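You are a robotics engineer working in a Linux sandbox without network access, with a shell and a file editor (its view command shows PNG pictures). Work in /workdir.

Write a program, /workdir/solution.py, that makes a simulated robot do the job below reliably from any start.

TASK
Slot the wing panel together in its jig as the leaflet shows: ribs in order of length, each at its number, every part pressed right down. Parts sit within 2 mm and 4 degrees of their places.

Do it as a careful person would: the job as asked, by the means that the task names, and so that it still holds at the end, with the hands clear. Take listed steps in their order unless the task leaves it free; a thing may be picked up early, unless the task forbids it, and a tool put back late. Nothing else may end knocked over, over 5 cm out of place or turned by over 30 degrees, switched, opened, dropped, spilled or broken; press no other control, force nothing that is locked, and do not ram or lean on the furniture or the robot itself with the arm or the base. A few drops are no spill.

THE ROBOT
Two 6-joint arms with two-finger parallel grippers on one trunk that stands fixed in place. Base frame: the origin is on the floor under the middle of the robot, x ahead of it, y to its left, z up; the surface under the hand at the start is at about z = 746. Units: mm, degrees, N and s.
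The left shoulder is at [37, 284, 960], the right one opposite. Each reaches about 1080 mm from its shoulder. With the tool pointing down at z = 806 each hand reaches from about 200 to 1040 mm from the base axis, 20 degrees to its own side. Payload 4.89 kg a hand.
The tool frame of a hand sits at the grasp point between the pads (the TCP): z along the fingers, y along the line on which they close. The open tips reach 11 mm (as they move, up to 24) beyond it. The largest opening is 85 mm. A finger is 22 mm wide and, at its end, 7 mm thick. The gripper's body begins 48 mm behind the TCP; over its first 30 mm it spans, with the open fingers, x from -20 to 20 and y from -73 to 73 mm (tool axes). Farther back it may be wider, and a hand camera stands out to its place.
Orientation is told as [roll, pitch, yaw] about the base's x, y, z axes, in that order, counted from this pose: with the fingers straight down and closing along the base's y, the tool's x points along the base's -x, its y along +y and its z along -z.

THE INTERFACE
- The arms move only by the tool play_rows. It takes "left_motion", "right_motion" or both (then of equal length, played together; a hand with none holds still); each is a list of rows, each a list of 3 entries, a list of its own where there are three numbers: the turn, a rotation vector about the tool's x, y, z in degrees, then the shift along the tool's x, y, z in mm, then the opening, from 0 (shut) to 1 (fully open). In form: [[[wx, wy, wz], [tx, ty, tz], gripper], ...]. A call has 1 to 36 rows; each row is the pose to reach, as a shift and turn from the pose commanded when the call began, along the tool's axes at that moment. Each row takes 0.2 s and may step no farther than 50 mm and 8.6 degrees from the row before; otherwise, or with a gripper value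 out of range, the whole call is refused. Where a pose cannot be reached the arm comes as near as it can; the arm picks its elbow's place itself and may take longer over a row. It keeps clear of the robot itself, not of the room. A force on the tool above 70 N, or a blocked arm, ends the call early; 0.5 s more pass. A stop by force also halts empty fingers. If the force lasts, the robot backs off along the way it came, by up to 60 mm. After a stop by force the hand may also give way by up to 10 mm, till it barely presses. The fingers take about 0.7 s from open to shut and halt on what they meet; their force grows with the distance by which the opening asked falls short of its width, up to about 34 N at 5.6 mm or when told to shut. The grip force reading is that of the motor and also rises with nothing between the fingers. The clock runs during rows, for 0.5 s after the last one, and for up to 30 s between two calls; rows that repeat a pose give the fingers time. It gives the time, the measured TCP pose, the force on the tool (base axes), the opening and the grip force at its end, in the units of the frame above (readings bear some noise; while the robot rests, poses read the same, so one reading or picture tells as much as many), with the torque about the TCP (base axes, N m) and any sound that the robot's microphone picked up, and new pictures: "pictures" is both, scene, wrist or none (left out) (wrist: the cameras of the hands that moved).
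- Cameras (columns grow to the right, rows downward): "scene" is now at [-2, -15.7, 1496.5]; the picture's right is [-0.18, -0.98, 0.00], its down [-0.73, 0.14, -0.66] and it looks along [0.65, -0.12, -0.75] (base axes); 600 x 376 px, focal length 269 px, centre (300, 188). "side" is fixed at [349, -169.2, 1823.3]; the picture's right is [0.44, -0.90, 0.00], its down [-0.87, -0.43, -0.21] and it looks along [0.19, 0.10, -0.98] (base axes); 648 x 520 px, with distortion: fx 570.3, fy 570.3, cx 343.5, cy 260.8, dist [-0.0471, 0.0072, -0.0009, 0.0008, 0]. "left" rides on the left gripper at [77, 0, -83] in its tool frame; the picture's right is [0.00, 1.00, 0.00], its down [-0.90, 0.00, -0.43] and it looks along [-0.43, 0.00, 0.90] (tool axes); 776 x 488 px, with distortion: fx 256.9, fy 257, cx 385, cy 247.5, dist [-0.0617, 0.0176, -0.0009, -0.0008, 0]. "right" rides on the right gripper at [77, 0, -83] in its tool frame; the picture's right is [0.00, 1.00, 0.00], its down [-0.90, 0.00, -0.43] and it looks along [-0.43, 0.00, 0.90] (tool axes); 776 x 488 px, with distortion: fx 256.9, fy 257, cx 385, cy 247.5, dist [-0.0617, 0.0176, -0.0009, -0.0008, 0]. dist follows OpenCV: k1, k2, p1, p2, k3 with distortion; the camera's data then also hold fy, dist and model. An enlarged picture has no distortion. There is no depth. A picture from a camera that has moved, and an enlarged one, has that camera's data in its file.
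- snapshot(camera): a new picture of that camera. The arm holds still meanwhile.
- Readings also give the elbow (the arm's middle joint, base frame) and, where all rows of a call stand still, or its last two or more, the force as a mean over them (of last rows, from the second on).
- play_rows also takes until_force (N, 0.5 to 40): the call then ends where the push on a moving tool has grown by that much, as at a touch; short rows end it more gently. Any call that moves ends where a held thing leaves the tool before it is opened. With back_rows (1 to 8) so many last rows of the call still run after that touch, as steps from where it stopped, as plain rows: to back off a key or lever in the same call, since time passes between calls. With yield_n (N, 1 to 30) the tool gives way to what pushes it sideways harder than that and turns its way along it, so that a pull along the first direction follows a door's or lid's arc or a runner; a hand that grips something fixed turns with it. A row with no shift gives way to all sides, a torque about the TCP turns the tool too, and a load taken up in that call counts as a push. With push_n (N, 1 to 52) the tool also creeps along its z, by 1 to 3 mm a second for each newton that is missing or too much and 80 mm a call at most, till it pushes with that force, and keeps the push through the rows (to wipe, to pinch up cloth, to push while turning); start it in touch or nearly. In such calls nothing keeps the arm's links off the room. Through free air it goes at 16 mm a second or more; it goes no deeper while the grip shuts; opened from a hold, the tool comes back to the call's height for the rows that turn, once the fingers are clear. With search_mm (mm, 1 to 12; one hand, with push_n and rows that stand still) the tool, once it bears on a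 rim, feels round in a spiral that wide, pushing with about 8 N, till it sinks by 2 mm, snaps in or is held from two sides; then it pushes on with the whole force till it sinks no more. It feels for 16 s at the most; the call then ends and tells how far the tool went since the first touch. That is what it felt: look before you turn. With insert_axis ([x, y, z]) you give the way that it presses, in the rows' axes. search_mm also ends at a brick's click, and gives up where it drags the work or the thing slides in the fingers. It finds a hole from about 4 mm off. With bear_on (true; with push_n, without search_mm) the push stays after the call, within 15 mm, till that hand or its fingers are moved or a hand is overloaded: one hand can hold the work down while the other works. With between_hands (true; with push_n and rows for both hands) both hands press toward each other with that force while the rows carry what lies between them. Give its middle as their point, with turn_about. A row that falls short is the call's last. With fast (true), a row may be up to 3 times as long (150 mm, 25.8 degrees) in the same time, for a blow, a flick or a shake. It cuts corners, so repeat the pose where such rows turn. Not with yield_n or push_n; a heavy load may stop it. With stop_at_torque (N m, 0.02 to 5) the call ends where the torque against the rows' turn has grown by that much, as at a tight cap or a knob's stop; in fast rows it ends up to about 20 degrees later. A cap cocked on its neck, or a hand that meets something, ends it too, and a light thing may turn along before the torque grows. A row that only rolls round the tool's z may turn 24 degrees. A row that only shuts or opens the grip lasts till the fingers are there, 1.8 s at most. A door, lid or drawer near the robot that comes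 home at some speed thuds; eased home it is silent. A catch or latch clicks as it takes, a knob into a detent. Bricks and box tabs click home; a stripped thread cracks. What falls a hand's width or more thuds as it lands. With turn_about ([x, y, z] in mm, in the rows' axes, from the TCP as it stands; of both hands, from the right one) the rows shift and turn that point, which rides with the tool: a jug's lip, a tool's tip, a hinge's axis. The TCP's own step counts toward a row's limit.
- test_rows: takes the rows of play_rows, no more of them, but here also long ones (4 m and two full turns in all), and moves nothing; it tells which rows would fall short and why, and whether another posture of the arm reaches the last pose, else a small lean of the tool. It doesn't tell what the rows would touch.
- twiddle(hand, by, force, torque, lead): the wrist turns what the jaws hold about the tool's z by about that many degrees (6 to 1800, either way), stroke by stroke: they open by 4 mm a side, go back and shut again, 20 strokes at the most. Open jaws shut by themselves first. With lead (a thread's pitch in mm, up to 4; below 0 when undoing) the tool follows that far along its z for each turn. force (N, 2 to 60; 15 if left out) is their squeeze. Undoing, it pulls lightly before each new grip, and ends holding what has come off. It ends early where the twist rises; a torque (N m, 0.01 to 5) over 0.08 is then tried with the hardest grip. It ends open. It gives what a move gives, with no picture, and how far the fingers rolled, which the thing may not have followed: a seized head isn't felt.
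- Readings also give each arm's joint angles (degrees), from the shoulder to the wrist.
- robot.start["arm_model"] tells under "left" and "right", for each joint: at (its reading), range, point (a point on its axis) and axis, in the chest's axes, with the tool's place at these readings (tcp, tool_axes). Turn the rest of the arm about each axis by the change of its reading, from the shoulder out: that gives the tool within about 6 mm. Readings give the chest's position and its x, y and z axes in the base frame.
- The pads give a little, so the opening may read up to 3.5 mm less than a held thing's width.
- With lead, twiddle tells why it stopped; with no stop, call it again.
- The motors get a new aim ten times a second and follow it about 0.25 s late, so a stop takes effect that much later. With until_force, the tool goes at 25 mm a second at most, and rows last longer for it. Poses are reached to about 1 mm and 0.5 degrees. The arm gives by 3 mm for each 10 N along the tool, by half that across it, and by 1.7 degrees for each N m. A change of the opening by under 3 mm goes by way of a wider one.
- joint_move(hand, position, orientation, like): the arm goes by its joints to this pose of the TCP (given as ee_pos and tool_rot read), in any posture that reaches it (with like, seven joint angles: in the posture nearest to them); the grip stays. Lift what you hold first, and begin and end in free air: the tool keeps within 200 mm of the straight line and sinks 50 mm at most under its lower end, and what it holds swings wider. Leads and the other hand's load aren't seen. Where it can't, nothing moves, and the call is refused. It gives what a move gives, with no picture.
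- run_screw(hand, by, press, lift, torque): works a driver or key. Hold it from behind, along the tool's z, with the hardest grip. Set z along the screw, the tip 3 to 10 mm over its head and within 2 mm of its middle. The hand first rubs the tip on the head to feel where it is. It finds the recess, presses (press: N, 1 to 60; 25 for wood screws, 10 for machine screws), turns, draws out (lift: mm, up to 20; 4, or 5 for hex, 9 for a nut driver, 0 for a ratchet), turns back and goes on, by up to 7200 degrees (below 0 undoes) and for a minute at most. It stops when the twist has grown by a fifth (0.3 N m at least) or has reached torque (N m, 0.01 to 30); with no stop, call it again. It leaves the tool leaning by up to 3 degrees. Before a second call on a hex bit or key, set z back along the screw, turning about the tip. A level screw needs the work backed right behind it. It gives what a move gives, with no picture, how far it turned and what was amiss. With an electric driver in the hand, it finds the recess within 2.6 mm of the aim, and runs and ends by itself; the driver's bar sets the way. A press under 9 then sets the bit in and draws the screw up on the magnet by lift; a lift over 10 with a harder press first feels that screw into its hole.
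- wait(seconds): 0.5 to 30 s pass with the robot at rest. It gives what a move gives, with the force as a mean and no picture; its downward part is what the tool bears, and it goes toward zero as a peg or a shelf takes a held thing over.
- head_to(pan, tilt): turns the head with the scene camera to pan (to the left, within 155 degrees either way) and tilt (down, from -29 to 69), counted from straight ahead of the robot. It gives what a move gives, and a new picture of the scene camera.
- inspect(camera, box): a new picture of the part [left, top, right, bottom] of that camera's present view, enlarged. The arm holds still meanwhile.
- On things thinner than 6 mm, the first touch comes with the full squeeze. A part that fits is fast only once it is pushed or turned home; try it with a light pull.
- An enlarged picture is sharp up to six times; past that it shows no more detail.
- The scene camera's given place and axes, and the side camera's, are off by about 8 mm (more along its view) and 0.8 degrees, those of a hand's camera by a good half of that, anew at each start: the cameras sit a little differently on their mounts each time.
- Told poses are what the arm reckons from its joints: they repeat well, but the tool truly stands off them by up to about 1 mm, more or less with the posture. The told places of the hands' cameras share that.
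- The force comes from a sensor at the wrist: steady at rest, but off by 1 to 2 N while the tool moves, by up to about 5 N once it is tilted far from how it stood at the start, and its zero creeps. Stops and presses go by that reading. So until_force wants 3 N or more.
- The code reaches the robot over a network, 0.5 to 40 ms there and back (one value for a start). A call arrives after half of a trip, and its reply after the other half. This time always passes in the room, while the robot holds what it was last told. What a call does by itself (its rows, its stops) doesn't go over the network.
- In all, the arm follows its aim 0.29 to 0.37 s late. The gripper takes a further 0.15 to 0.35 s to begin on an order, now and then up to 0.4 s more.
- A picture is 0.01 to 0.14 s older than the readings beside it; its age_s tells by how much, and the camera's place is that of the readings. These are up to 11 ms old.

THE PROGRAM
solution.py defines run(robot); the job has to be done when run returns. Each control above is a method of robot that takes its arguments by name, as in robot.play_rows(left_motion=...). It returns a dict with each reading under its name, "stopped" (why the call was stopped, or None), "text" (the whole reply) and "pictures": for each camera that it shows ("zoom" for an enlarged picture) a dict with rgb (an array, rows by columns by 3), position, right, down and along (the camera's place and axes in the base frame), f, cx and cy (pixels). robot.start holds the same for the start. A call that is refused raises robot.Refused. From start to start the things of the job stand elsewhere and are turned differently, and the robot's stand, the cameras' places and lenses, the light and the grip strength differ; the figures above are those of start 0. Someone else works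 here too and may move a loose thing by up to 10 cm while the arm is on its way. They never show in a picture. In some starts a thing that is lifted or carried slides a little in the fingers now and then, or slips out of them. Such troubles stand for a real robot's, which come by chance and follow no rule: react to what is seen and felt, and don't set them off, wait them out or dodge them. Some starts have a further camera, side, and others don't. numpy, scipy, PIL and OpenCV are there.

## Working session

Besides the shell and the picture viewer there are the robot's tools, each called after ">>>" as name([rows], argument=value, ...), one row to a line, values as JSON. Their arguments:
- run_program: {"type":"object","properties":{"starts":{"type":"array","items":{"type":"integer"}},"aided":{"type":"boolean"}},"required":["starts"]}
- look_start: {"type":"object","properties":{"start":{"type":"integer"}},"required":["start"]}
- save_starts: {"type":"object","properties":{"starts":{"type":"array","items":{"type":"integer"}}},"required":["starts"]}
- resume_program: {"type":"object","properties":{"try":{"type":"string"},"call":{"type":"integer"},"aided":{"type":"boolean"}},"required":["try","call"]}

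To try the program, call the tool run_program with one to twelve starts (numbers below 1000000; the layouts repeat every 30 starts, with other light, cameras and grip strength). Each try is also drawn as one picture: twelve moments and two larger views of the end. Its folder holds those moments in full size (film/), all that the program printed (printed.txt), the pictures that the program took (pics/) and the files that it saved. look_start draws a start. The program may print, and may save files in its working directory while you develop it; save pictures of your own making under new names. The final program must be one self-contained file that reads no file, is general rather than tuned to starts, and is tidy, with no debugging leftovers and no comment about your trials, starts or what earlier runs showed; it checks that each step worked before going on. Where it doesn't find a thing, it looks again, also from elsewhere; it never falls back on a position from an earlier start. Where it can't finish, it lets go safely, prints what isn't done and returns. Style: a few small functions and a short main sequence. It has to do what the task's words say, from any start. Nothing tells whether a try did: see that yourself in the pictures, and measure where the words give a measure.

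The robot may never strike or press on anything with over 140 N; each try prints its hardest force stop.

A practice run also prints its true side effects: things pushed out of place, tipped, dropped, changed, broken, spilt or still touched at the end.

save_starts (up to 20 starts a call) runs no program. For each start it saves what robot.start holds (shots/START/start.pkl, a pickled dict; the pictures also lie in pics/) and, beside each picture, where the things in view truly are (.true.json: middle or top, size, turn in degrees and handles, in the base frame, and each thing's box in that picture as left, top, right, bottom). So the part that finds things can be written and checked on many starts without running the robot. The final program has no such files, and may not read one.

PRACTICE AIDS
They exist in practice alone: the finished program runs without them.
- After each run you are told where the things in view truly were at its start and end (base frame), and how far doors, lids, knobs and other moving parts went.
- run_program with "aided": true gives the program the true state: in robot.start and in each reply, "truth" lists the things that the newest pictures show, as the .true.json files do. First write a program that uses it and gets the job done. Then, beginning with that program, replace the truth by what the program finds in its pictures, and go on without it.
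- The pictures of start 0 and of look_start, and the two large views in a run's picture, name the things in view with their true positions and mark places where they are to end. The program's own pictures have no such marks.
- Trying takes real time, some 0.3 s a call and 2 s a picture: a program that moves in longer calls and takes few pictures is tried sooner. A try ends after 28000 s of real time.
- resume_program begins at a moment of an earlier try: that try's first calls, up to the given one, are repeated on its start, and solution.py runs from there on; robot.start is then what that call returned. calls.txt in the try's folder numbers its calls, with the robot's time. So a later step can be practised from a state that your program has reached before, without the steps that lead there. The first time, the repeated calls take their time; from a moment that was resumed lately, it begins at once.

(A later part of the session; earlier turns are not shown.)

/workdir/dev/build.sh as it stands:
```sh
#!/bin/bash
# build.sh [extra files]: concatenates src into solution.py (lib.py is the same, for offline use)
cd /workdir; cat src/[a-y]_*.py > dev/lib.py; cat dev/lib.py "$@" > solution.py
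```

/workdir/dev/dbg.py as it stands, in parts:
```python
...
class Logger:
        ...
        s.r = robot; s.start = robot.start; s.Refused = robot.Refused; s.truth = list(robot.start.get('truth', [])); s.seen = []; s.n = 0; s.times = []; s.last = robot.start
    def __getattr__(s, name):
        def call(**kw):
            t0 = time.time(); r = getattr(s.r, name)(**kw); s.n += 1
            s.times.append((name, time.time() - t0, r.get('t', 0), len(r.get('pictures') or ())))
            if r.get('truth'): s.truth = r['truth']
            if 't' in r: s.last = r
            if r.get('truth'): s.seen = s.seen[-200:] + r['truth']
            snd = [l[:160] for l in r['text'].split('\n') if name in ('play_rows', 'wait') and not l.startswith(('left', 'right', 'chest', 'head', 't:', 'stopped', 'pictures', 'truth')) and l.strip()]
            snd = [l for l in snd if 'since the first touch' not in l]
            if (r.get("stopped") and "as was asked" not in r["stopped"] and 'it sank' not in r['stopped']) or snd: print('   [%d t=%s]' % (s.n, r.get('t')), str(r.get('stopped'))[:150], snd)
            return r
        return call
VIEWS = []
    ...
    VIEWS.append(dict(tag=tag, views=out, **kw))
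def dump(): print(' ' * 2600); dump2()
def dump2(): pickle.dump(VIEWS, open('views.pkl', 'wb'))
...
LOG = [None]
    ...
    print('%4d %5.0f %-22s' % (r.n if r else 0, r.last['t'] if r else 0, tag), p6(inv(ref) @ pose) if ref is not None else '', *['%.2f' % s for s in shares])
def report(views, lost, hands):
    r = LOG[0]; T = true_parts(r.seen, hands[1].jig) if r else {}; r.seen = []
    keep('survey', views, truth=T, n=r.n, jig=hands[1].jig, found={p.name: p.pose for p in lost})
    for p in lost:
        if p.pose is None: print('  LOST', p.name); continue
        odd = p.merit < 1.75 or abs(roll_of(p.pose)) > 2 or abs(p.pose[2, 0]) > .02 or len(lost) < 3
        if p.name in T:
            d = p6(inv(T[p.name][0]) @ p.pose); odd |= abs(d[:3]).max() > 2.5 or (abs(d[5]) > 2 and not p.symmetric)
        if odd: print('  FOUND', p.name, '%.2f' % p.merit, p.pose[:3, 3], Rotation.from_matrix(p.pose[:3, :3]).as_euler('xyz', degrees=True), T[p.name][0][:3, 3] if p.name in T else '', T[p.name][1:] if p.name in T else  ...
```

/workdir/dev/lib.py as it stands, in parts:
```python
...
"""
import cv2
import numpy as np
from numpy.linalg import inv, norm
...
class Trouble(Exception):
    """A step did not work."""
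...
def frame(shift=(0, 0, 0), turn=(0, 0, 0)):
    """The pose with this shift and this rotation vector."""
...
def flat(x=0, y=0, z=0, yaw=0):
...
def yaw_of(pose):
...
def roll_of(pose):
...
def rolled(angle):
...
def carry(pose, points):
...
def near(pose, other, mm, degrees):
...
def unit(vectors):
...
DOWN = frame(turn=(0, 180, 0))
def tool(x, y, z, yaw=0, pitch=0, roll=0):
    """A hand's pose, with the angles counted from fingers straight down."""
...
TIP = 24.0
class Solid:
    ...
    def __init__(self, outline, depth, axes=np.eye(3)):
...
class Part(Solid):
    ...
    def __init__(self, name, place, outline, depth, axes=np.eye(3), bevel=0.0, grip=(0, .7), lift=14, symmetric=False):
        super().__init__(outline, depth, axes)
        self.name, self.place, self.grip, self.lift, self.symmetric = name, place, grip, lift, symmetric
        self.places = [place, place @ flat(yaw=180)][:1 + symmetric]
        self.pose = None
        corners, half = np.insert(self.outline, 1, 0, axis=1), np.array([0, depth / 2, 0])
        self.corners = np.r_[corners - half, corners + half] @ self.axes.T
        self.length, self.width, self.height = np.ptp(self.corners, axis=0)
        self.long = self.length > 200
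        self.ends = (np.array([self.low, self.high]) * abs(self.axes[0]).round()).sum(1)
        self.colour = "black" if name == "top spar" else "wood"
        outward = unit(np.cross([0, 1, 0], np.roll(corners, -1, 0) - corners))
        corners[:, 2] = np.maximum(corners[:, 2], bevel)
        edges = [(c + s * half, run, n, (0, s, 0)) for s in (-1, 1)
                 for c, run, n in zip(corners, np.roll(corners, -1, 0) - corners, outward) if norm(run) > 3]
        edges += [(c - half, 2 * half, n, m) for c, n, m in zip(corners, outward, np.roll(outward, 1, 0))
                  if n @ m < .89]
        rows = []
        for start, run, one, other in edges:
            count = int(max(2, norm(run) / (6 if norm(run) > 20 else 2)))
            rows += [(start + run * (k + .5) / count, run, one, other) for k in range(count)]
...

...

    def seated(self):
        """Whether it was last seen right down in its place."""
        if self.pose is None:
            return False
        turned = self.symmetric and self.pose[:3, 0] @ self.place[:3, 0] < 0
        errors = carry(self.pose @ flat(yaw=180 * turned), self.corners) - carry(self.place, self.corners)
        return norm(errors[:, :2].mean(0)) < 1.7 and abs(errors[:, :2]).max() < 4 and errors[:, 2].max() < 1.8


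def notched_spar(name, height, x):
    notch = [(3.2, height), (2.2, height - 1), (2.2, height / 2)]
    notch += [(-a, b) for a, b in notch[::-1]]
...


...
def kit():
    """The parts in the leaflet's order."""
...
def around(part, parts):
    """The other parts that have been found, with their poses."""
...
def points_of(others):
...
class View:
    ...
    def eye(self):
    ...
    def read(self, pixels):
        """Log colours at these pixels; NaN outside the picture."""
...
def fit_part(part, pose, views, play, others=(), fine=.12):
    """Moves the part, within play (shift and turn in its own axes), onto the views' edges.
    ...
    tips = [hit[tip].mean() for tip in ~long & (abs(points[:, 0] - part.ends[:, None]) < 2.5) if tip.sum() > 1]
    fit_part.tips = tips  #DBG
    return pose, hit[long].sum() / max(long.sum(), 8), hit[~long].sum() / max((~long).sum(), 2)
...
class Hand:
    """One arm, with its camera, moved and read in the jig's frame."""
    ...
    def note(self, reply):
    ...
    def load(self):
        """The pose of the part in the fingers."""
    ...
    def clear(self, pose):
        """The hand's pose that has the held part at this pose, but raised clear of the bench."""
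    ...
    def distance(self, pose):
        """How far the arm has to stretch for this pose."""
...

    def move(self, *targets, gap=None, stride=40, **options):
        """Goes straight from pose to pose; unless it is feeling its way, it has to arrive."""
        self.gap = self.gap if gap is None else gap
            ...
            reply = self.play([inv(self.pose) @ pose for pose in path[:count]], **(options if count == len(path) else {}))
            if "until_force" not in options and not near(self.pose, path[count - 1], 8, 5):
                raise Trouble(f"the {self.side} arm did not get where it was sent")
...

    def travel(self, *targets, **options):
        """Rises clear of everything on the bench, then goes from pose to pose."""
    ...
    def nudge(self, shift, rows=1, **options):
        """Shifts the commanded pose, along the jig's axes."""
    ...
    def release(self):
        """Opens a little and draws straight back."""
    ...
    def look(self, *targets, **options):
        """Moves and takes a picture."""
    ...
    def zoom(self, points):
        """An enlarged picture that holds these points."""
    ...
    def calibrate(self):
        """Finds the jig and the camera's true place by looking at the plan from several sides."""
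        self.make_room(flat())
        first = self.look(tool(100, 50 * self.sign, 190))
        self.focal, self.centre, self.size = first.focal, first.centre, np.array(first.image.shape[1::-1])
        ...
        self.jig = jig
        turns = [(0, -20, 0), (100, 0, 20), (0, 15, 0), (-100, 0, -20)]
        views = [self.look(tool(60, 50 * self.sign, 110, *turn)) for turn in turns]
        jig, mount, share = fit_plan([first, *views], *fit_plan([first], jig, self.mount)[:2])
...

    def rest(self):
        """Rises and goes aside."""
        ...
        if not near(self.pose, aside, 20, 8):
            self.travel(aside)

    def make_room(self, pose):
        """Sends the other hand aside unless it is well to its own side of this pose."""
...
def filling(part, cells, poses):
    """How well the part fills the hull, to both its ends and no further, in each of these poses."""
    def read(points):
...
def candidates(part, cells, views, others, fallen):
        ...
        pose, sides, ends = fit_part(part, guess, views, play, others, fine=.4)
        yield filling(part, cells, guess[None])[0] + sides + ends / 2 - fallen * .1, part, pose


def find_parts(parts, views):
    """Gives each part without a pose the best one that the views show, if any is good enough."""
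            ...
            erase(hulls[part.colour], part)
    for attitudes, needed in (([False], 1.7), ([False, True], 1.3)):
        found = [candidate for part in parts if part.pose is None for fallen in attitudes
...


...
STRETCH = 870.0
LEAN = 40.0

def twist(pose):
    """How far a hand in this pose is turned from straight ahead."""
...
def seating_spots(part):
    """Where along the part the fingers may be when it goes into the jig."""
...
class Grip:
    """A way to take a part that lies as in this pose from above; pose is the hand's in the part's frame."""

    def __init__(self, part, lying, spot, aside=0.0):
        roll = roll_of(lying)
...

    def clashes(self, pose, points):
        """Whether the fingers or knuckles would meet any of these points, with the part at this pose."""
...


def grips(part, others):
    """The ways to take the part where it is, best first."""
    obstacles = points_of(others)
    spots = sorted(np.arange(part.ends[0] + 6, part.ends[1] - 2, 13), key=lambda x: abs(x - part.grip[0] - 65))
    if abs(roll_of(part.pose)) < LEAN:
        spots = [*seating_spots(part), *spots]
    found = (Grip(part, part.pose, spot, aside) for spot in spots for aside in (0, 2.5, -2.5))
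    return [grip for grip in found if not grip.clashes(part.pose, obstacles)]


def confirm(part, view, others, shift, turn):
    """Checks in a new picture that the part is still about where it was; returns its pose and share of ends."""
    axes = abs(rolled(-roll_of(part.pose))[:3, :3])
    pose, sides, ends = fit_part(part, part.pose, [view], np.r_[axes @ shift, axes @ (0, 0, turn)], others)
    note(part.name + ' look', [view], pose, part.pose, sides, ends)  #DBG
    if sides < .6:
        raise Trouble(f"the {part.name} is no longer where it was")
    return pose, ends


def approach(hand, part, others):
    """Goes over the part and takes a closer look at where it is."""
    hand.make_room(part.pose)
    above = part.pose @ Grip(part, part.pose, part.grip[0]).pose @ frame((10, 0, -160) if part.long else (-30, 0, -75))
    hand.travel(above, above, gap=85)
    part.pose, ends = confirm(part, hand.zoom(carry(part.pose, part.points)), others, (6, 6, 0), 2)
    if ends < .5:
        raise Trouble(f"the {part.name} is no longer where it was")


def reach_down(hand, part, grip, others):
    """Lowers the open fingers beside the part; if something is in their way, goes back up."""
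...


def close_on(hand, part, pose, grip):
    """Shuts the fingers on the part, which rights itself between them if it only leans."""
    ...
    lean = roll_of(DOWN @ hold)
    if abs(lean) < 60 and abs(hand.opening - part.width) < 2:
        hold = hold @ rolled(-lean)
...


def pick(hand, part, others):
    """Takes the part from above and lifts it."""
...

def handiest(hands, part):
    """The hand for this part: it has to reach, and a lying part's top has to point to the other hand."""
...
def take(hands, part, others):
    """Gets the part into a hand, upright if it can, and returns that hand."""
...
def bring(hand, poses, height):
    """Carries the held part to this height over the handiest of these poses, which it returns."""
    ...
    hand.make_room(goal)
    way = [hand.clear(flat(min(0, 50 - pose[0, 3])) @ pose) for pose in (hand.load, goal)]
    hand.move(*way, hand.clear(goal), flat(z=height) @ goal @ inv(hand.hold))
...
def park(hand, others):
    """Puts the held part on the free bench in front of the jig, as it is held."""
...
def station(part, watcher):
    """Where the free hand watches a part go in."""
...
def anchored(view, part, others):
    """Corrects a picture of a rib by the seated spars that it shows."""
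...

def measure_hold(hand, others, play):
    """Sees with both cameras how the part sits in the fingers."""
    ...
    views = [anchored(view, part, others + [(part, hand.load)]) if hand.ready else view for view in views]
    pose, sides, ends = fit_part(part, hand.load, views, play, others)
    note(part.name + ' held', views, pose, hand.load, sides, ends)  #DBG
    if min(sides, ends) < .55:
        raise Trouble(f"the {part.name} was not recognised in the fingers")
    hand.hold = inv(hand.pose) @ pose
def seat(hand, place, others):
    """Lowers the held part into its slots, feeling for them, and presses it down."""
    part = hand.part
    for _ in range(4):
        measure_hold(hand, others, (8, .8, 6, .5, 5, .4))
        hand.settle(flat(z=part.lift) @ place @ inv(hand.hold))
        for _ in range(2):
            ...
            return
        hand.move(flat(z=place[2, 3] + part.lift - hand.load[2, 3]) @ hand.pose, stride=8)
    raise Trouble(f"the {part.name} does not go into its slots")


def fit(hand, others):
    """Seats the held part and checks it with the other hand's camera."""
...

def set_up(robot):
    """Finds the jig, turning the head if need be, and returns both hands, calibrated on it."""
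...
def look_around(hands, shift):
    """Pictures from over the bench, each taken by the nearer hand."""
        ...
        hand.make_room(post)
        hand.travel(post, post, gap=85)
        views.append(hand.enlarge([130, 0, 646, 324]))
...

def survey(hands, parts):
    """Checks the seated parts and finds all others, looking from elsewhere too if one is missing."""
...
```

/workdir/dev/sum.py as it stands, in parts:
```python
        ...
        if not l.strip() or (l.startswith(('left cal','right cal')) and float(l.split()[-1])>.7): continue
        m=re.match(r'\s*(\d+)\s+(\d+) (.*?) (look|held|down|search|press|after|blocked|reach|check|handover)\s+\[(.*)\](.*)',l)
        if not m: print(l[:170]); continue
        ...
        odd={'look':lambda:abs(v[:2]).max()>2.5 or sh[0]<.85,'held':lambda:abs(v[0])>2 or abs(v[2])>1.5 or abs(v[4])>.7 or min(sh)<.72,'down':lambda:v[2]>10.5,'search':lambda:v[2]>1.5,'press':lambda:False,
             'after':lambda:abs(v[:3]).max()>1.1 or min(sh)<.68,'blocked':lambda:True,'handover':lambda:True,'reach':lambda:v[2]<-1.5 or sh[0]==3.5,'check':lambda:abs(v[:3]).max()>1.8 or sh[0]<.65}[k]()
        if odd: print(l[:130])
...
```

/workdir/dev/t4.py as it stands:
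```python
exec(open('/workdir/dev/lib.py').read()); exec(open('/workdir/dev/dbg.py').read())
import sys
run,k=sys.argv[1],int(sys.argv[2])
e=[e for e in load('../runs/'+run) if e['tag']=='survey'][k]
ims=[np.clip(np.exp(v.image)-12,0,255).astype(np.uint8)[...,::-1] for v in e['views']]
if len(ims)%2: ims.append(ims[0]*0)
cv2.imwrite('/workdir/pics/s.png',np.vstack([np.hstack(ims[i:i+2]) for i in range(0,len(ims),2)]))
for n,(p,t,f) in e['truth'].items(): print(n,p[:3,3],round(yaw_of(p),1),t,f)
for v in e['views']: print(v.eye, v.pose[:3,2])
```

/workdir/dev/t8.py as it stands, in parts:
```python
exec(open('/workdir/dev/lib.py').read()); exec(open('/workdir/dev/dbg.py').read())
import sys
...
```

```bash
cd /workdir; python - <<'E'
def sub(path, pairs):
    s=open(path).read()
    for a,b in pairs:
        if isinstance(a,tuple):
            i=s.index(a[0]); j=s.index(a[1],i) if a[1] else len(s); s=s[:i]+b+s[j:]
        else:
            assert a in s,(path,a); s=s.replace(a,b)
    open(path,'w').write(s)
open('dev/ed.py','w').write('''def sub(path, pairs):
    s=open(path).read()
    for a,b in pairs:
        if isinstance(a,tuple):
            i=s.index(a[0]); j=s.index(a[1],i) if a[1] else len(s); s=s[:i]+b+s[j:]
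        else:
            assert a in s,(path,a); s=s.replace(a,b)
    open(path,'w').write(s)
''')
sub('src/a_geom.py',[('import cv2\n','from contextlib import suppress\n\nimport cv2\n')])
sub('src/d_fit.py',[(("    fit_part.tips",None),'''    short = hit[~long].sum() / max((~long).sum(), 2)
    return pose, hit[long].sum() / max(long.sum(), 8), (short + min(tips, default=short)) / 2


def fit_either_way(part, pose, views, play, others):
    """Fits the part; a strip, which looks much the same when turned round, is tried both ways."""
    turns = (0, 180) if part.long and not part.symmetric else (0,)
    fits = [fit_part(part, pose @ flat(yaw=turn), views, play, others) for turn in turns]
    return max(fits, key=lambda fit: fit[1] + fit[2] / 2)
''')])
sub('src/b_kit.py',[("        self.pose = None\n","        self.pose, self.done = None, False\n"),
(("    def seated(self):","def notched_spar"),'''    def seated(self):
        """Whether its pose is right down in its place."""
        turned = self.symmetric and self.pose[:3, 0] @ self.place[:3, 0] < 0
        errors = carry(self.pose @ flat(yaw=180 * turned), self.corners) - carry(self.place, self.corners)
        return norm(errors[:, :2].mean(0)) < 1.7 and abs(errors[:, :2]).max() < 4 and errors[:, 2].max() < 1.8


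''')])
sub('src/e_hand.py',[('''    def move(self, *targets, gap=None, stride=40, **options):
        """Goes straight from pose to pose; unless it is feeling its way, it has to arrive."""''','''    def move(self, *targets, gap=None, stride=40, roughly=False, **options):
        """Goes straight from pose to pose; unless that may be rough or it feels its way, it has to arrive."""'''),
('if "until_force" not in options and not near(self.pose, path[count - 1], 8, 5):','if not (roughly or "until_force" in options or near(self.pose, path[count - 1], 8, 5)):'),
("first = self.look(tool(100, 50 * self.sign, 190))","first = self.look(tool(90, 50 * self.sign, 190), roughly=True)"),
("views = [self.look(tool(60, 50 * self.sign, 110, *turn)) for turn in turns]","views = [self.look(tool(45, 50 * self.sign, 110, *turn), roughly=True) for turn in turns]"),
("(100, 0, 20), (0, 15, 0), (-100, 0, -20)","(100, 0, 18), (0, 15, 0), (-100, 0, -18)"),
("self.travel(aside)","self.travel(aside, roughly=True)")])
sub('src/f_find.py',[("for attitudes, needed in (([False], 1.7), ([False, True], 1.3)):","for attitudes, needed in (([False], 1.75), ([False, True], 1.25)):"),
("        yield filling(part, cells, guess[None])[0] + sides + ends / 2 - fallen * .1, part, pose",
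 "        unlikely = fallen * .1 + (part.width < 5 and abs(roll_of(pose)) > 125) * .4\n        yield filling(part, cells, guess[None])[0] + sides + ends / 2 - unlikely, part, pose"),
("def find_parts(parts, views):",'''def still_there(part, views, others):
    """Whether the views show the part where it was last seen."""
    lever = 200 / part.length
    pose, sides, ends = fit_part(part, part.pose, views, (4, 2, 3, 0, lever, lever), others, fine=.4)
    note(part.name + ' check', [], pose, part.pose, sides, ends)  #DBG
    return sides + ends / 2 > .7 and abs(carry(pose - part.pose, part.corners)).max() < 3.5


def find_parts(parts, views):''')])
sub('src/g_work.py',[("LEAN = 40.0","LEAN = 62.0"),
(("    def __init__(self, part, lying, spot, aside=0.0):","    def clashes"),'''    def __init__(self, part, lying, spot, aside=0.0, depth=99.0):
        roll = roll_of(lying)
        standing, edges = abs(roll) < LEAN, part.points[abs(part.points[:, 0] - spot) < 12]
        section = carry(rolled(roll), np.concatenate([edges * (1, 1, k / 10) for k in range(1, 11)]))
        top = section[:, 2].max()
        tips = max(top - depth, part.grip[1] * np.cos(np.radians(roll))) if standing else section[:, 2].min() - 1.5
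        across = section[section[:, 2] > tips - 1, 1]
        self.seats = standing and spot in seating_spots(part)
        self.width, self.depth = np.ptp(across), top - tips
        self.slack = max(1.5, self.depth - 6) if standing else 3.5
        turn = 180 * (abs(yaw_of(lying)) > (90 if part.long else 130))
        self.pose = rolled(-roll) @ flat(spot, across.min() + self.width / 2 + aside, tips + TIP, turn) @ DOWN

'''),
(("def grips(part, others):","def reach_down"),'''def grips(part, others):
    """The ways to take the part where it is, best first: for each spot the deepest that clears the others."""
    obstacles = points_of(others)
    spots = sorted(np.arange(part.ends[0] + 6, part.ends[1] - 2, 13), key=lambda x: abs(x - part.grip[0] - 65))
    if abs(roll_of(part.pose)) < LEAN:
        spots = [*seating_spots(part), *spots]
    for spot in spots:
        tried = (Grip(part, part.pose, spot, aside, depth) for depth in (99, 10, 6) for aside in (0, 2.5, -2.5))
        yield from islice((grip for grip in tried if not grip.clashes(part.pose, obstacles)), 1)


def confirm(part, view, others, shift, turn):
    """The part's pose in a new picture, which has to show it about where it was."""
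    axes = abs(rolled(-roll_of(part.pose))[:3, :3])
    pose, sides, ends = fit_part(part, part.pose, [view], np.r_[axes @ shift, axes @ (0, 0, turn)], others)
    note(part.name + ' look', [view], pose, part.pose, sides, ends)  #DBG
    if sides < .6 or (shift[0] and ends < .55):
        part.pose = None
        raise Trouble(f"the {part.name} is no longer where it was")
    return pose


def approach(hand, part, others):
    """Goes over the part and takes a closer look at where it is."""
    hand.make_room(part.pose)
    above = part.pose @ Grip(part, part.pose, part.grip[0]).pose @ frame((10, 0, -160) if part.long else (-30, 0, -75))
    hand.travel(above, above, gap=85, roughly=True)
    part.pose = confirm(part, hand.zoom(carry(part.pose, part.points)), others, (6, 6, 0), 2)


'''),
("if abs(lean) < 60 and abs","if abs(lean) < LEAN + 10 and abs"),
(("def pick(hand, part, others):","def handiest"),'''def drag(hand, part):
    """Sets the shut fingers on the part and draws it along itself towards the free bench in front."""
    grip = Grip(part, part.pose, part.grip[0] + 20)
    way = unit(part.pose[:3, 0] * (1, 1, 0)) * (-1 if part.pose[0, 0] > 0 else 1)
    over, part.pose = part.pose @ grip.pose @ frame((0, 0, -grip.depth - 5)), None
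    hand.move(over @ frame((0, 0, -20)), over, gap=0)
    hand.nudge((0, 0, -24), 12, until_force=4)
    note(part.name + ' drag', [], hand.pose, over)  #DBG
    hand.nudge(way * 170 - (0, 0, 1), 20, until_force=9)
    note(part.name + ' drag', [], hand.pose, over)  #DBG
    hand.nudge((0, 0, 30), 2)


def pick(hand, part, others):
    """Takes the part from above and lifts it."""
    approach(hand, part, others)
    for grip in islice(grips(part, others), 4):
        if reach_down(hand, part, grip, others):
            close_on(hand, part, part.pose, grip)
            hand.move(flat(z=12) @ hand.pose, hand.clear(hand.load), stride=20)
            return
    drag(hand, part)
    raise Trouble(f"there was no room to take the {part.name}")


'''),
("    way = [hand.clear(","    LOG[0].arm(hand)  #DBG\n    way = [hand.clear("),
("    pose, sides, ends = fit_part(part, hand.load, views, play, others)","    pose, sides, ends = fit_either_way(part, hand.load, views, play, others)"),
("    if min(sides, ends) < .55:\n        raise Trouble(f\"the {part.name} was not recognised","    if min(sides, ends) < .5:\n        raise Trouble(f\"the {part.name} was not recognised"),
("""    for _ in range(4):
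        measure_hold(hand, others, (8, .8, 6, .5, 5, .4))
""","""    for _ in range(4):
"""),
("""stride=8)
    raise Trouble(f"the {part.name} does not go""","""stride=8)
        measure_hold(hand, others)
    raise Trouble(f"the {part.name} does not go"""),
("def measure_hold(hand, others, play):","def measure_hold(hand, others, play=(8, .8, 6, .5, 5, .4)):"),
(("def fit(hand, others):",None),'''def verify(watcher, part, others):
    """Sees from nearby whether the part is right down in its place, and only then counts it as done."""
    view = anchored(watcher.zoom(carry(part.place, part.points)), part, others + [(part, part.place)])
    pose, sides, ends = fit_either_way(part, part.place, [view], (3, .5, 6, .5, 2, .4), others)
    note(part.name + ' after', [view], pose, part.place, sides, ends)  #DBG
    part.done = sides > .55 and ends > .45 and part.seated(pose)
    if part.done:
        part.pose = pose


def fit(hand, others):
    """Seats the held part and checks it with the other hand's camera."""
    part, watcher = hand.part, hand.other
    if not hand.ready or hand.distance(part.place) > STRETCH + 50 or min(twist(p @ inv(hand.hold)) for p in part.places) > 130:
        raise Trouble(f"the {part.name} has to be taken anew")
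    for _ in range(2):
        place = bring(hand, part.places, part.lift)
        watcher.travel(station(part, watcher), gap=85, roughly=True)
        measure_hold(hand, others)
        if near(hand.load, place, 99, 90):
            break
    seat(hand, place, others)
    part.pose = hand.load
    hand.release()
    verify(watcher, part, others)
    if not part.done:
        raise Trouble(f"the {part.name} is not down in its place")


''')])
sub('src/b_kit.py',[(("    def seated(self):","        return norm(errors"),'''    def seated(self, pose, margin=0.0):
        """Whether this pose is right down in its place."""
        turned = self.symmetric and pose[:3, 0] @ self.place[:3, 0] < 0
        errors = carry(pose @ flat(yaw=180 * turned) - self.place, self.corners)
'''),("        return norm(errors[:, :2].mean(0)) < 1.7 and abs(errors[:, :2]).max() < 4 and errors[:, 2].max() < 1.8",
"        return max(norm(errors[:, :2].mean(0)), abs(errors[:, :2]).max() - 2.3, errors[:, 2].max()) < 1.8 + margin")])
sub('src/a_geom.py',[('from contextlib import suppress\n','from contextlib import suppress\nfrom itertools import islice\n')])
sub('src/h_main.py',[("hand.travel(post, post, gap=85)","hand.travel(post, post, gap=85, roughly=True)"),
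(("def survey(hands, parts):",None),'''def look_closer(hands, part, others):
    """Checks from nearby a part that seems to be in its place."""
    watcher = min(hands, key=lambda hand: hand.distance(station(part, hand)))
    watcher.other.rest()
    watcher.travel(station(part, watcher), gap=85, roughly=True)
    verify(watcher, part, others)


def to_do(parts):
    """The parts that are neither done nor locked in by a later one."""
    return [part for number, part in enumerate(parts)
            if not part.done and not any(later.done and later.long != part.long for later in parts[number:])]


def survey(hands, parts, shifts):
    """Checks the known parts and finds all others, looking from elsewhere too if one is missing."""
    views = []
    for shift in shifts:
        views += look_around(hands, shift)
        for part in parts:
            if part.pose is not None and not still_there(part, views, around(part, parts)):
                if part.done:
                    look_closer(hands, part, around(part, parts))
                if part in to_do(parts):
                    part.pose = None
        lost = [p for p in parts if p.pose is None]  #DBG
        find_parts(parts, views)
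        report(views, lost, hands)  #DBG
        if all(part.pose is not None for part in parts):
            return


def assemble(hands, parts):
    """Fits the parts in their order, after moving the later ones off the jig."""
    for part in to_do(parts):
        if part.pose is None:
            raise Trouble(f"the {part.name} is not to be seen")
        if part.seated(part.pose, 2):
            look_closer(hands, part, around(part, parts))
        if part.done:
            continue
        for loose, pose in around(part, to_do(parts)):
            x, y, _ = carry(pose, loose.points).T
            if ((abs(x - 85) < 105) & (abs(y) < 170)).any():
                park(take(hands, loose, around(loose, parts)), around(loose, parts))
        fit(take(hands, part, around(part, parts)), around(part, parts))


def let_go(hands, parts):
    """Puts down whatever is still held."""
    for hand in hands:
        if hand.part:
            park(hand, around(hand.part, parts))


def run(robot):
    robot = LOG[0] = Logger(robot)  #DBG
    parts, hands = kit(), ()
    for attempt in range(ATTEMPTS):
        try:
            hands = hands or set_up(robot)
            let_go(hands, parts)
            for hand in reversed(hands):
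                if hand.white is None:
                    hand.calibrate()
            survey(hands, parts, np.roll(SHIFTS, -attempt, 0)[:2])
            if not to_do(parts):
                break
            assemble(hands, parts)
        except (Trouble, robot.Refused) as trouble:
            print(trouble)
            if robot.trouble(parts): break  #DBG
    with suppress(Trouble, robot.Refused):
        let_go(hands, parts)
    for hand in hands:
        with suppress(Trouble, robot.Refused):
            hand.rest()
    missing = [part.name for part in parts if not part.done]
    print("Not in place: " + ", ".join(missing) if missing else "The wing panel is together.")
    dump()  #DBG
'''),
("def set_up(robot):","ATTEMPTS = 30\nSHIFTS = [(0, 0, 0), (-60, 40, -40), (-20, -40, -30)]\n\n\ndef set_up(robot):")])
sub('dev/dbg.py',[("    def __getattr__(s, name):\n        def call(**kw):\n            t0 = time.time(); r = getattr(s.r, name)(**kw); s.n += 1\n",
'''    armed = None; fails = (None, 0)
    def arm(s, hand):
        if DROPS.get(hand.part.name): s.armed = DROPS[hand.part.name].pop(0)
    def trouble(s, parts):
        key = sum(p.done for p in parts); s.fails = (key, s.fails[1] + 1 if s.fails[0] == key else 1)
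        print('TROUBLE', s.n, 'real %.0f' % (time.time() - T0))
        s.state(parts)
        return s.fails[1] > PATIENCE
    def state(s, parts):
        VIEWS.append(dict(tag='state', views=[], n=s.n, parts={p.name: (p.pose, p.done) for p in parts}))
    def __getattr__(s, name):
        def call(**kw):
            cut = None
            if name == 'play_rows' and s.armed is not None:
                key = [k for k in kw if k.endswith('_motion')][0]; rows = kw[key]; cut = int(s.armed * (len(rows) - 1)); s.armed = None
                kw[key] = [[a, b, g if i < cut else .35] for i, (a, b, g) in enumerate(rows)][:cut + 4]
            t0 = time.time(); r = getattr(s.r, name)(**kw); s.n += 1
            if cut is not None: r['stopped'] = 'INDUCED: the held thing left the tool'
'''),
("def dump(): print(' ' * 2600); dump2()",'''DROPS = {}; PATIENCE = 3; T0 = time.time()
def dump():
    r = LOG[0]
    if r: print('real %.0f' % (time.time() - T0), 'in calls with/without pictures', [(sum(1 for t in r.times if bool(t[3]) == w), round(sum(t[1] for t in r.times if bool(t[3]) == w))) for w in (True, False)])
    print(' ' * 2600); dump2()'''),
("def report(views, lost, hands):\n","def report(views, lost, hands):\n    VIEWS.append(dict(tag='hands', views=[], hands=[{k: getattr(h, k) for k in ('jig', 'mount', 'white', 'focal', 'centre', 'size', 'base')} for h in hands]))\n")])
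sub('dev/sum.py',[("reach|check|handover)","reach|check|handover|drag)"),("'blocked':lambda:True,","'blocked':lambda:True,'drag':lambda:True,"),("or sh[0]<.65}","or sh[0]+sh[1]/2<.75}")])
E
dev/build.sh dev/dbg.py; python -m pyflakes solution.py 2>/dev/null | head; cd dev; python - <<'E'
exec(open('/workdir/dev/lib.py').read()); exec(open('/workdir/dev/dbg.py').read())
for p in kit():
    p.pose=p.place
    g=next(grips(p,[])); print(p.name,g.pose[:3,3],round(g.width,1),round(g.depth,1),round(g.slack,1),g.seats,p.seated(p.place),p.seated(flat(z=2)@p.place),p.seated(p.place@flat(yaw=180)))
p=kit()[6]
for r in (20,50,75,90):
    p.pose=rolled(r)
    for d in (99,10,6):
        g=Grip(p,p.pose,1,0,d); print(r,d,(p.pose@g.pose)[:3,3],round(g.width,1),round(g.depth,1))
E
```

```text
main spar [ 0.  0. 26.] 4.0 16.0 10.0 True True False True
rear spar [ 0.  0. 26.] 4.0 11.0 5.0 True True False True
leading edge [ 0.   0.  24.7] 10.0 11.3 5.3 True True False False
trailing edge [ 0.   0.  24.7] 15.6 7.7 1.7 True True False False
rib 1 [ 1.  0. 32.] 4.0 22.0 16.0 True True False False
rib 2 [ 1.  0. 32.] 4.0 21.0 15.0 True True False False
rib 3 [ 1.  0. 32.] 4.0 20.0 14.0 True True False False
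rib 4 [ 1.  0. 32.] 4.0 19.0 13.0 True True False False
rib 5 [ 1.  0. 32.] 4.0 18.0 12.0 True True False False
rib 6 [ 1.  0. 32.] 4.0 17.0 11.0 True True False False
rib 7 [ 1.  0. 32.] 4.0 16.0 10.0 True True False False
rib 8 [ 1.  0. 32.] 4.0 15.0 9.0 True True False False
rib 9 [ 1.  0. 32.] 4.0 14.0 8.0 True True False False
top spar [19.  0. 27.] 4.0 13.8 7.8 True True False False
20 99 [ 1.   -5.89 31.52] 11.1 19.4
20 10 [ 1.   -7.57 40.96] 7.8 10.0
20 6 [ 1.   -8.41 44.96] 6.1 6.0
50 99 [  1.   -12.27  29.14] 20.9 14.4
50 10 [  1.   -14.91  33.51] 15.6 10.0
50 6 [  1.   -17.27  37.51] 10.9 6.0
75 99 [  1.   -13.56  20.59] 28.0 12.6
75 10 [  1.   -13.56  20.59] 28.0 12.6
75 6 [  1.   -13.56  20.59] 28.0 12.6
90 99 [  1.   -14.03  20.5 ] 27.9 5.5
90 10 [  1.   -14.03  20.5 ] 27.9 5.5
90 6 [  1.   -14.03  20.5 ] 27.9 5.5
```

>>> run_program(starts=[14], aided=true)

```text
start 14: the program ran to its end; ended at 657 s after 325 calls; force stops 0; side effects: none; picture: runs/024_start14/film.png
truly, at the start (base frame, mm): wing rib middle [709.0, 263.0, 766.0], turned -90.0 degrees; wing rib middle [691.0, 236.0, 764.0], turned -90.0 degrees; wing rib middle [722.0, 209.0, 767.0], turned -90.0 degrees; wing rib middle [700.0, 182.0, 765.0], turned -90.0 degrees; wing rib middle [686.0, 155.0, 763.0], turned -90.0 degrees; wing rib middle [713.0, 128.0, 766.0], turned -90.0 degrees; wing rib middle [695.0, 101.0, 764.0], turned -90.0 degrees; wing rib middle [717.0, 74.0, 767.0], turned -90.0 degrees; wing rib middle [704.0, 47.0, 765.0], turned -90.0 degrees; main spar middle [760.0, -412.0, 761.0], turned 0.0 degrees; rear spar middle [663.0, -207.0, 758.0], turned 164.0 degrees; top spar middle [760.0, -474.0, 762.0], turned 0.0 degrees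; leading edge strip middle [760.0, -507.0, 758.0], turned 0.0 degrees; trailing edge strip middle [760.0, -546.0, 756.0], turned 0.0 degrees; yellow video lead middle [686.0, 369.0, 743.0]; yellow video plug middle [779.0, 345.0, 746.0], turned -90.0 degrees
truly, at the end (base frame, mm): wing rib middle [712.0, -143.0, 765.0], turned -90.0 degrees; wing rib middle [694.0, -295.0, 764.0], turned -90.0 degrees; wing rib middle [725.0, -29.0, 767.0], turned -90.0 degrees; wing rib middle [703.0, -219.0, 765.0], turned -90.0 degrees; wing rib middle [690.0, -332.0, 763.0], turned -90.0 degrees; wing rib middle [717.0, -105.0, 766.0], turned -90.0 degrees; wing rib middle [699.0, -257.0, 764.0], turned -90.0 degrees; wing rib middle [721.0, -67.0, 767.0], turned -90.0 degrees; wing rib middle [708.0, -181.0, 765.0], turned -90.0 degrees; main spar middle [664.0, -181.0, 761.0], turned -90.0 degrees; rear spar middle [710.0, -181.0, 758.0], turned -90.0 degrees; top spar middle [686.0, -180.0, 773.0], turned -90.0 degrees; leading edge strip middle [635.0, -181.0, 758.0], turned -90.0 degrees; trailing edge strip middle [784.0, -180.0, 756.0], turned -103.0 degrees; red power lead middle [658.0, 525.0, 742.0]; yellow video lead middle [686.0, 369.0, 743.0]
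```

```bash
cd /workdir; python dev/sum.py runs/024*; cp solution.py dev/good1.py; cat > dev/score.py <<'E'
# paste-free check of a run: last survey's truth is only there when aided; else use the reply
E
```

```text
== runs/024_start14
 249   517 rib 7 after            [0.63 0.45 0.45 0.15 0.07 0.21] 0.86 0.65
 279   575 rib 9 held             [ 0.05 -0.2  -0.38  0.35  0.72  0.16] 0.83 0.87
 288   591 rib 9 after            [ 0.   -0.2  -0.   -0.05  0.   -0.28] 0.87 0.65
The wing panel is together.
real 902 in calls with/without pictures [(96, 170), (229, 690)]
{'look': 30, 'reach': 15, 'held': 14, 'down': 14, 'press': 14, 'after': 14, 'search': 5, 'check': 14}
```

```bash
cd /workdir
cat > dev/resume.py <<'E'
exec(open('/workdir/dev/lib.py').read()); exec(open('/workdir/dev/dbg.py').read())
import sys,base64
L=pickle.load(open('/workdir/runs/'+sys.argv[1]+'/views.pkl','rb')); N=int(sys.argv[2])
hands=[e for e in L if e['tag']=='hands'][0]['hands']; st=[e for e in L if e['tag']=='state' and e['n']<=N][-1]
print('state of call',st['n'],[n for n,(p,d) in st['parts'].items() if d])
blob=base64.b64encode(pickle.dumps((hands,st['parts'],pickle.load(open('/workdir/shots/0/start.pkl','rb'))['arm_model']))).decode()
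open('/workdir/dev/res.py','w').write(f'''
import base64
_H,_P,_A=pickle.loads(base64.b64decode("{blob}")); _kit=kit
def kit():
    parts=_kit()
    for p in parts: p.pose,p.done=_P[p.name]
    return parts
def set_up(robot):
    robot.start=dict(robot.start,arm_model=_A); robot.start.setdefault("chest position",[0,0,960]); robot.n={N}
    hands=[Hand(robot,s,np.eye(4)) for s in ("left","right")]
    for h,o,d in zip(hands,hands[::-1],_H): h.other=o; h.__dict__.update(d); h.gap=min(85,h.opening)
    return hands
''')
E
cat > dev/drops.py <<'E'

DROPS = {'main spar': [.5], 'rear spar': [None, .75], 'leading edge': [.45], 'trailing edge': [.6], 'rib 1': [.4], 'rib 2': [.6], 'rib 3': [.25], 'rib 4': [.7], 'rib 5': [.5], 'rib 6': [.35], 'rib 7': [.85], 'rib 8': [.55], 'rib 9': [.65], 'top spar': [.6]}
PATIENCE = 3
E
dev/build.sh dev/dbg.py dev/drops.py
```

```text
(no output)
```

>>> run_program(starts=[5], aided=true)

```text
start 5: the program ran to its end; ended at 584 s after 248 calls; force stops 0; side effects: none; picture: runs/025_start5/film.png
truly, at the start (base frame, mm): wing rib middle [659.0, 463.0, 766.0], turned -90.0 degrees; wing rib middle [641.0, 436.0, 764.0], turned -90.0 degrees; wing rib middle [672.0, 409.0, 767.0], turned -90.0 degrees; wing rib middle [650.0, 382.0, 765.0], turned -90.0 degrees; wing rib middle [636.0, 355.0, 763.0], turned -90.0 degrees; wing rib middle [663.0, 328.0, 766.0], turned -90.0 degrees; wing rib middle [645.0, 301.0, 764.0], turned -90.0 degrees; wing rib middle [668.0, 274.0, 767.0], turned -90.0 degrees; wing rib middle [654.0, 247.0, 765.0], turned -90.0 degrees; main spar middle [710.0, -212.0, 761.0], turned 0.0 degrees; rear spar middle [710.0, -243.0, 758.0], turned 0.0 degrees; top spar middle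 [710.0, -274.0, 762.0], turned 0.0 degrees; leading edge strip middle [710.0, -307.0, 758.0], turned 0.0 degrees; trailing edge strip middle [710.0, -346.0, 756.0], turned 0.0 degrees; yellow video lead middle [636.0, 569.0, 743.0]; yellow video plug middle [729.0, 545.0, 746.0], turned -90.0 degrees
truly, at the end (base frame, mm): wing rib middle [659.0, 463.0, 766.0], turned -90.0 degrees; wing rib middle [641.0, 436.0, 764.0], turned -90.0 degrees; wing rib middle [683.0, 309.0, 765.0], turned -116.0 degrees; wing rib middle [650.0, 382.0, 765.0], turned -90.0 degrees; wing rib middle [636.0, 355.0, 763.0], turned -90.0 degrees; wing rib middle [663.0, 328.0, 766.0], turned -90.0 degrees; wing rib middle [645.0, 299.0, 764.0], turned -90.0 degrees; wing rib middle [668.0, 274.0, 767.0], turned -90.0 degrees; wing rib middle [654.0, 247.0, 765.0], turned -90.0 degrees; main spar middle [614.0, 19.0, 761.0], turned -90.0 degrees; rear spar middle [660.0, 20.0, 758.0], turned 90.0 degrees; top spar middle [710.0, -274.0, 762.0], turned 0.0 degrees; leading edge strip middle [585.0, 20.0, 758.0], turned -90.0 degrees; trailing edge strip middle [734.0, 20.0, 756.0], turned -103.0 degrees; yellow video lead middle [636.0, 569.0, 743.0]; red power lead middle [608.0, 725.0, 742.0]
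```

```bash
cd /workdir; ls runs | tail -3; python dev/sum.py runs/025*
```

```text
023_start14
024_start14
025_start5
== runs/025_start5
   [33 t=108.4] INDUCED: the held thing left the tool []
DROP at [ 28.41 -39.14  44.9 ] from [ 119.22 -232.47    0.  ] opening 30.1
the main spar slipped out of the fingers
TROUBLE 34 real 132
  FOUND main spar 2.08 [  41.91 -104.89    6.49] [ 90.43   1.88 136.52] [ 47.72 -98.27  -1.36] (92, [751.0, 767.0])
  54   164 main spar reach        [ 0.08  0.65 -0.3   0.3  -0.12 -0.02] 3.50 18.03 62.00
  62   178 main spar handover     [ 0.26  0.73 -0.44 -0.23 -0.11 -0.06]
   [106 t=259.1] INDUCED: the held thing left the tool []
DROP at [  7.57 -82.24  45.3 ] from [ 118.53 -327.52    0.  ] opening 30.1
the leading edge slipped out of the fingers
TROUBLE 107 real 308
  FOUND leading edge 2.10 [  23.76 -181.33    5.8 ] [ -7.17  -2.09 140.71] [  22.22 -181.12   -0.36] (3, [752.0, 777.0])
   [151 t=357.9] INDUCED: the held thing left the tool []
DROP at [50.65  0.46 44.1 ] from [ 118.29 -366.35    0.  ] opening 29.5
the trailing edge slipped out of the fingers
TROUBLE 152 real 433
  FOUND trailing edge 2.06 [ 61.36 -92.28  13.85] [  4.66  -1.25 101.71] [ 60.76 -92.35   8.64] (6, [761.0, 779.0])
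   [194 t=449.6] INDUCED: the held thing left the tool []
DROP at [ 46.52 151.84  45.9 ] from [ 42.39 388.9    0.  ] opening 30.1
the rib 1 slipped out of the fingers
TROUBLE 195 real 536
 210   475 rib 7 check            [-0.73 -3.05 -0.11  0.02  0.48 -0.97] 0.55 0.42
  FOUND rib 1 1.76 [ 53.89 304.08  14.58] [70.73 10.73 -1.85] [ 58.15 307.25 -12.36] (66, [740.0, 790.0])
  FOUND rib 7 1.60 [-9.5  81.99 15.91] [-4.3  -8.59 90.37] [ 42.93 279.76  -0.36] (10, [752.0, 776.0])
 212   500 rib 7 look             [-4.84  0.88 -0.2  -0.   -0.   -0.34] 0.47 0.19
the rib 7 is no longer where it was
TROUBLE 212 real 595
 227   523 trailing edge check    [-0.06  1.2   2.1  -0.    0.02 -0.16] 0.59 0.60
  FOUND rib 7 1.33 [-8.3  17.78 13.56] [ -3.67   3.7  -90.15] [ 42.93 279.76  -0.36] (10, [752.0, 776.0])
 229   538 rib 7 look             [-4.29 -0.8  -0.13  0.    0.    0.55] 0.56 0.37
the rib 7 is no longer where it was
TROUBLE 229 real 637
  FOUND rib 7 1.38 [ -7.03 117.75   9.59] [-17.55  -3.76 -90.25] [ 42.93 279.76  -0.36] (10, [752.0, 776.0])
 246   578 rib 7 look             [-2.16 -1.18  1.05  0.   -0.24 -0.09] 0.55 0.34
the rib 7 is no longer where it was
TROUBLE 246 real 688
Not in place: rib 1, rib 2, rib 3, rib 4, rib 5, rib 6, rib 7, rib 8, rib 9, top spar
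real 693 in calls with/without pictures [(92, 142), (156, 420)]
{'look': 19, 'reach': 8, 'check': 78, 'held': 5, 'handover': 1, 'down': 4, 'press': 4, 'after': 4, 'search': 1}
```

```bash
cd /workdir/dev; python t4.py 025_start5 4 >/dev/null; python - <<'E'
import cv2,numpy as np
im=cv2.imread('/workdir/pics/s.png'); h=im.shape[0]//4
a=im[2*h:3*h,:776][100:400,300:776]; b=im[2*h:3*h,776:][130:430,230:706]; c=im[3*h:,:776][80:380,60:536]; d=im[:h,:776][170:470,300:776]
cv2.imwrite('/workdir/pics/s2.png', cv2.resize(np.vstack([np.hstack([a,b]),np.hstack([c,d])]), None, fx=1.6, fy=1.6,interpolation=cv2.INTER_CUBIC))
E
```

```text
(no output)
```

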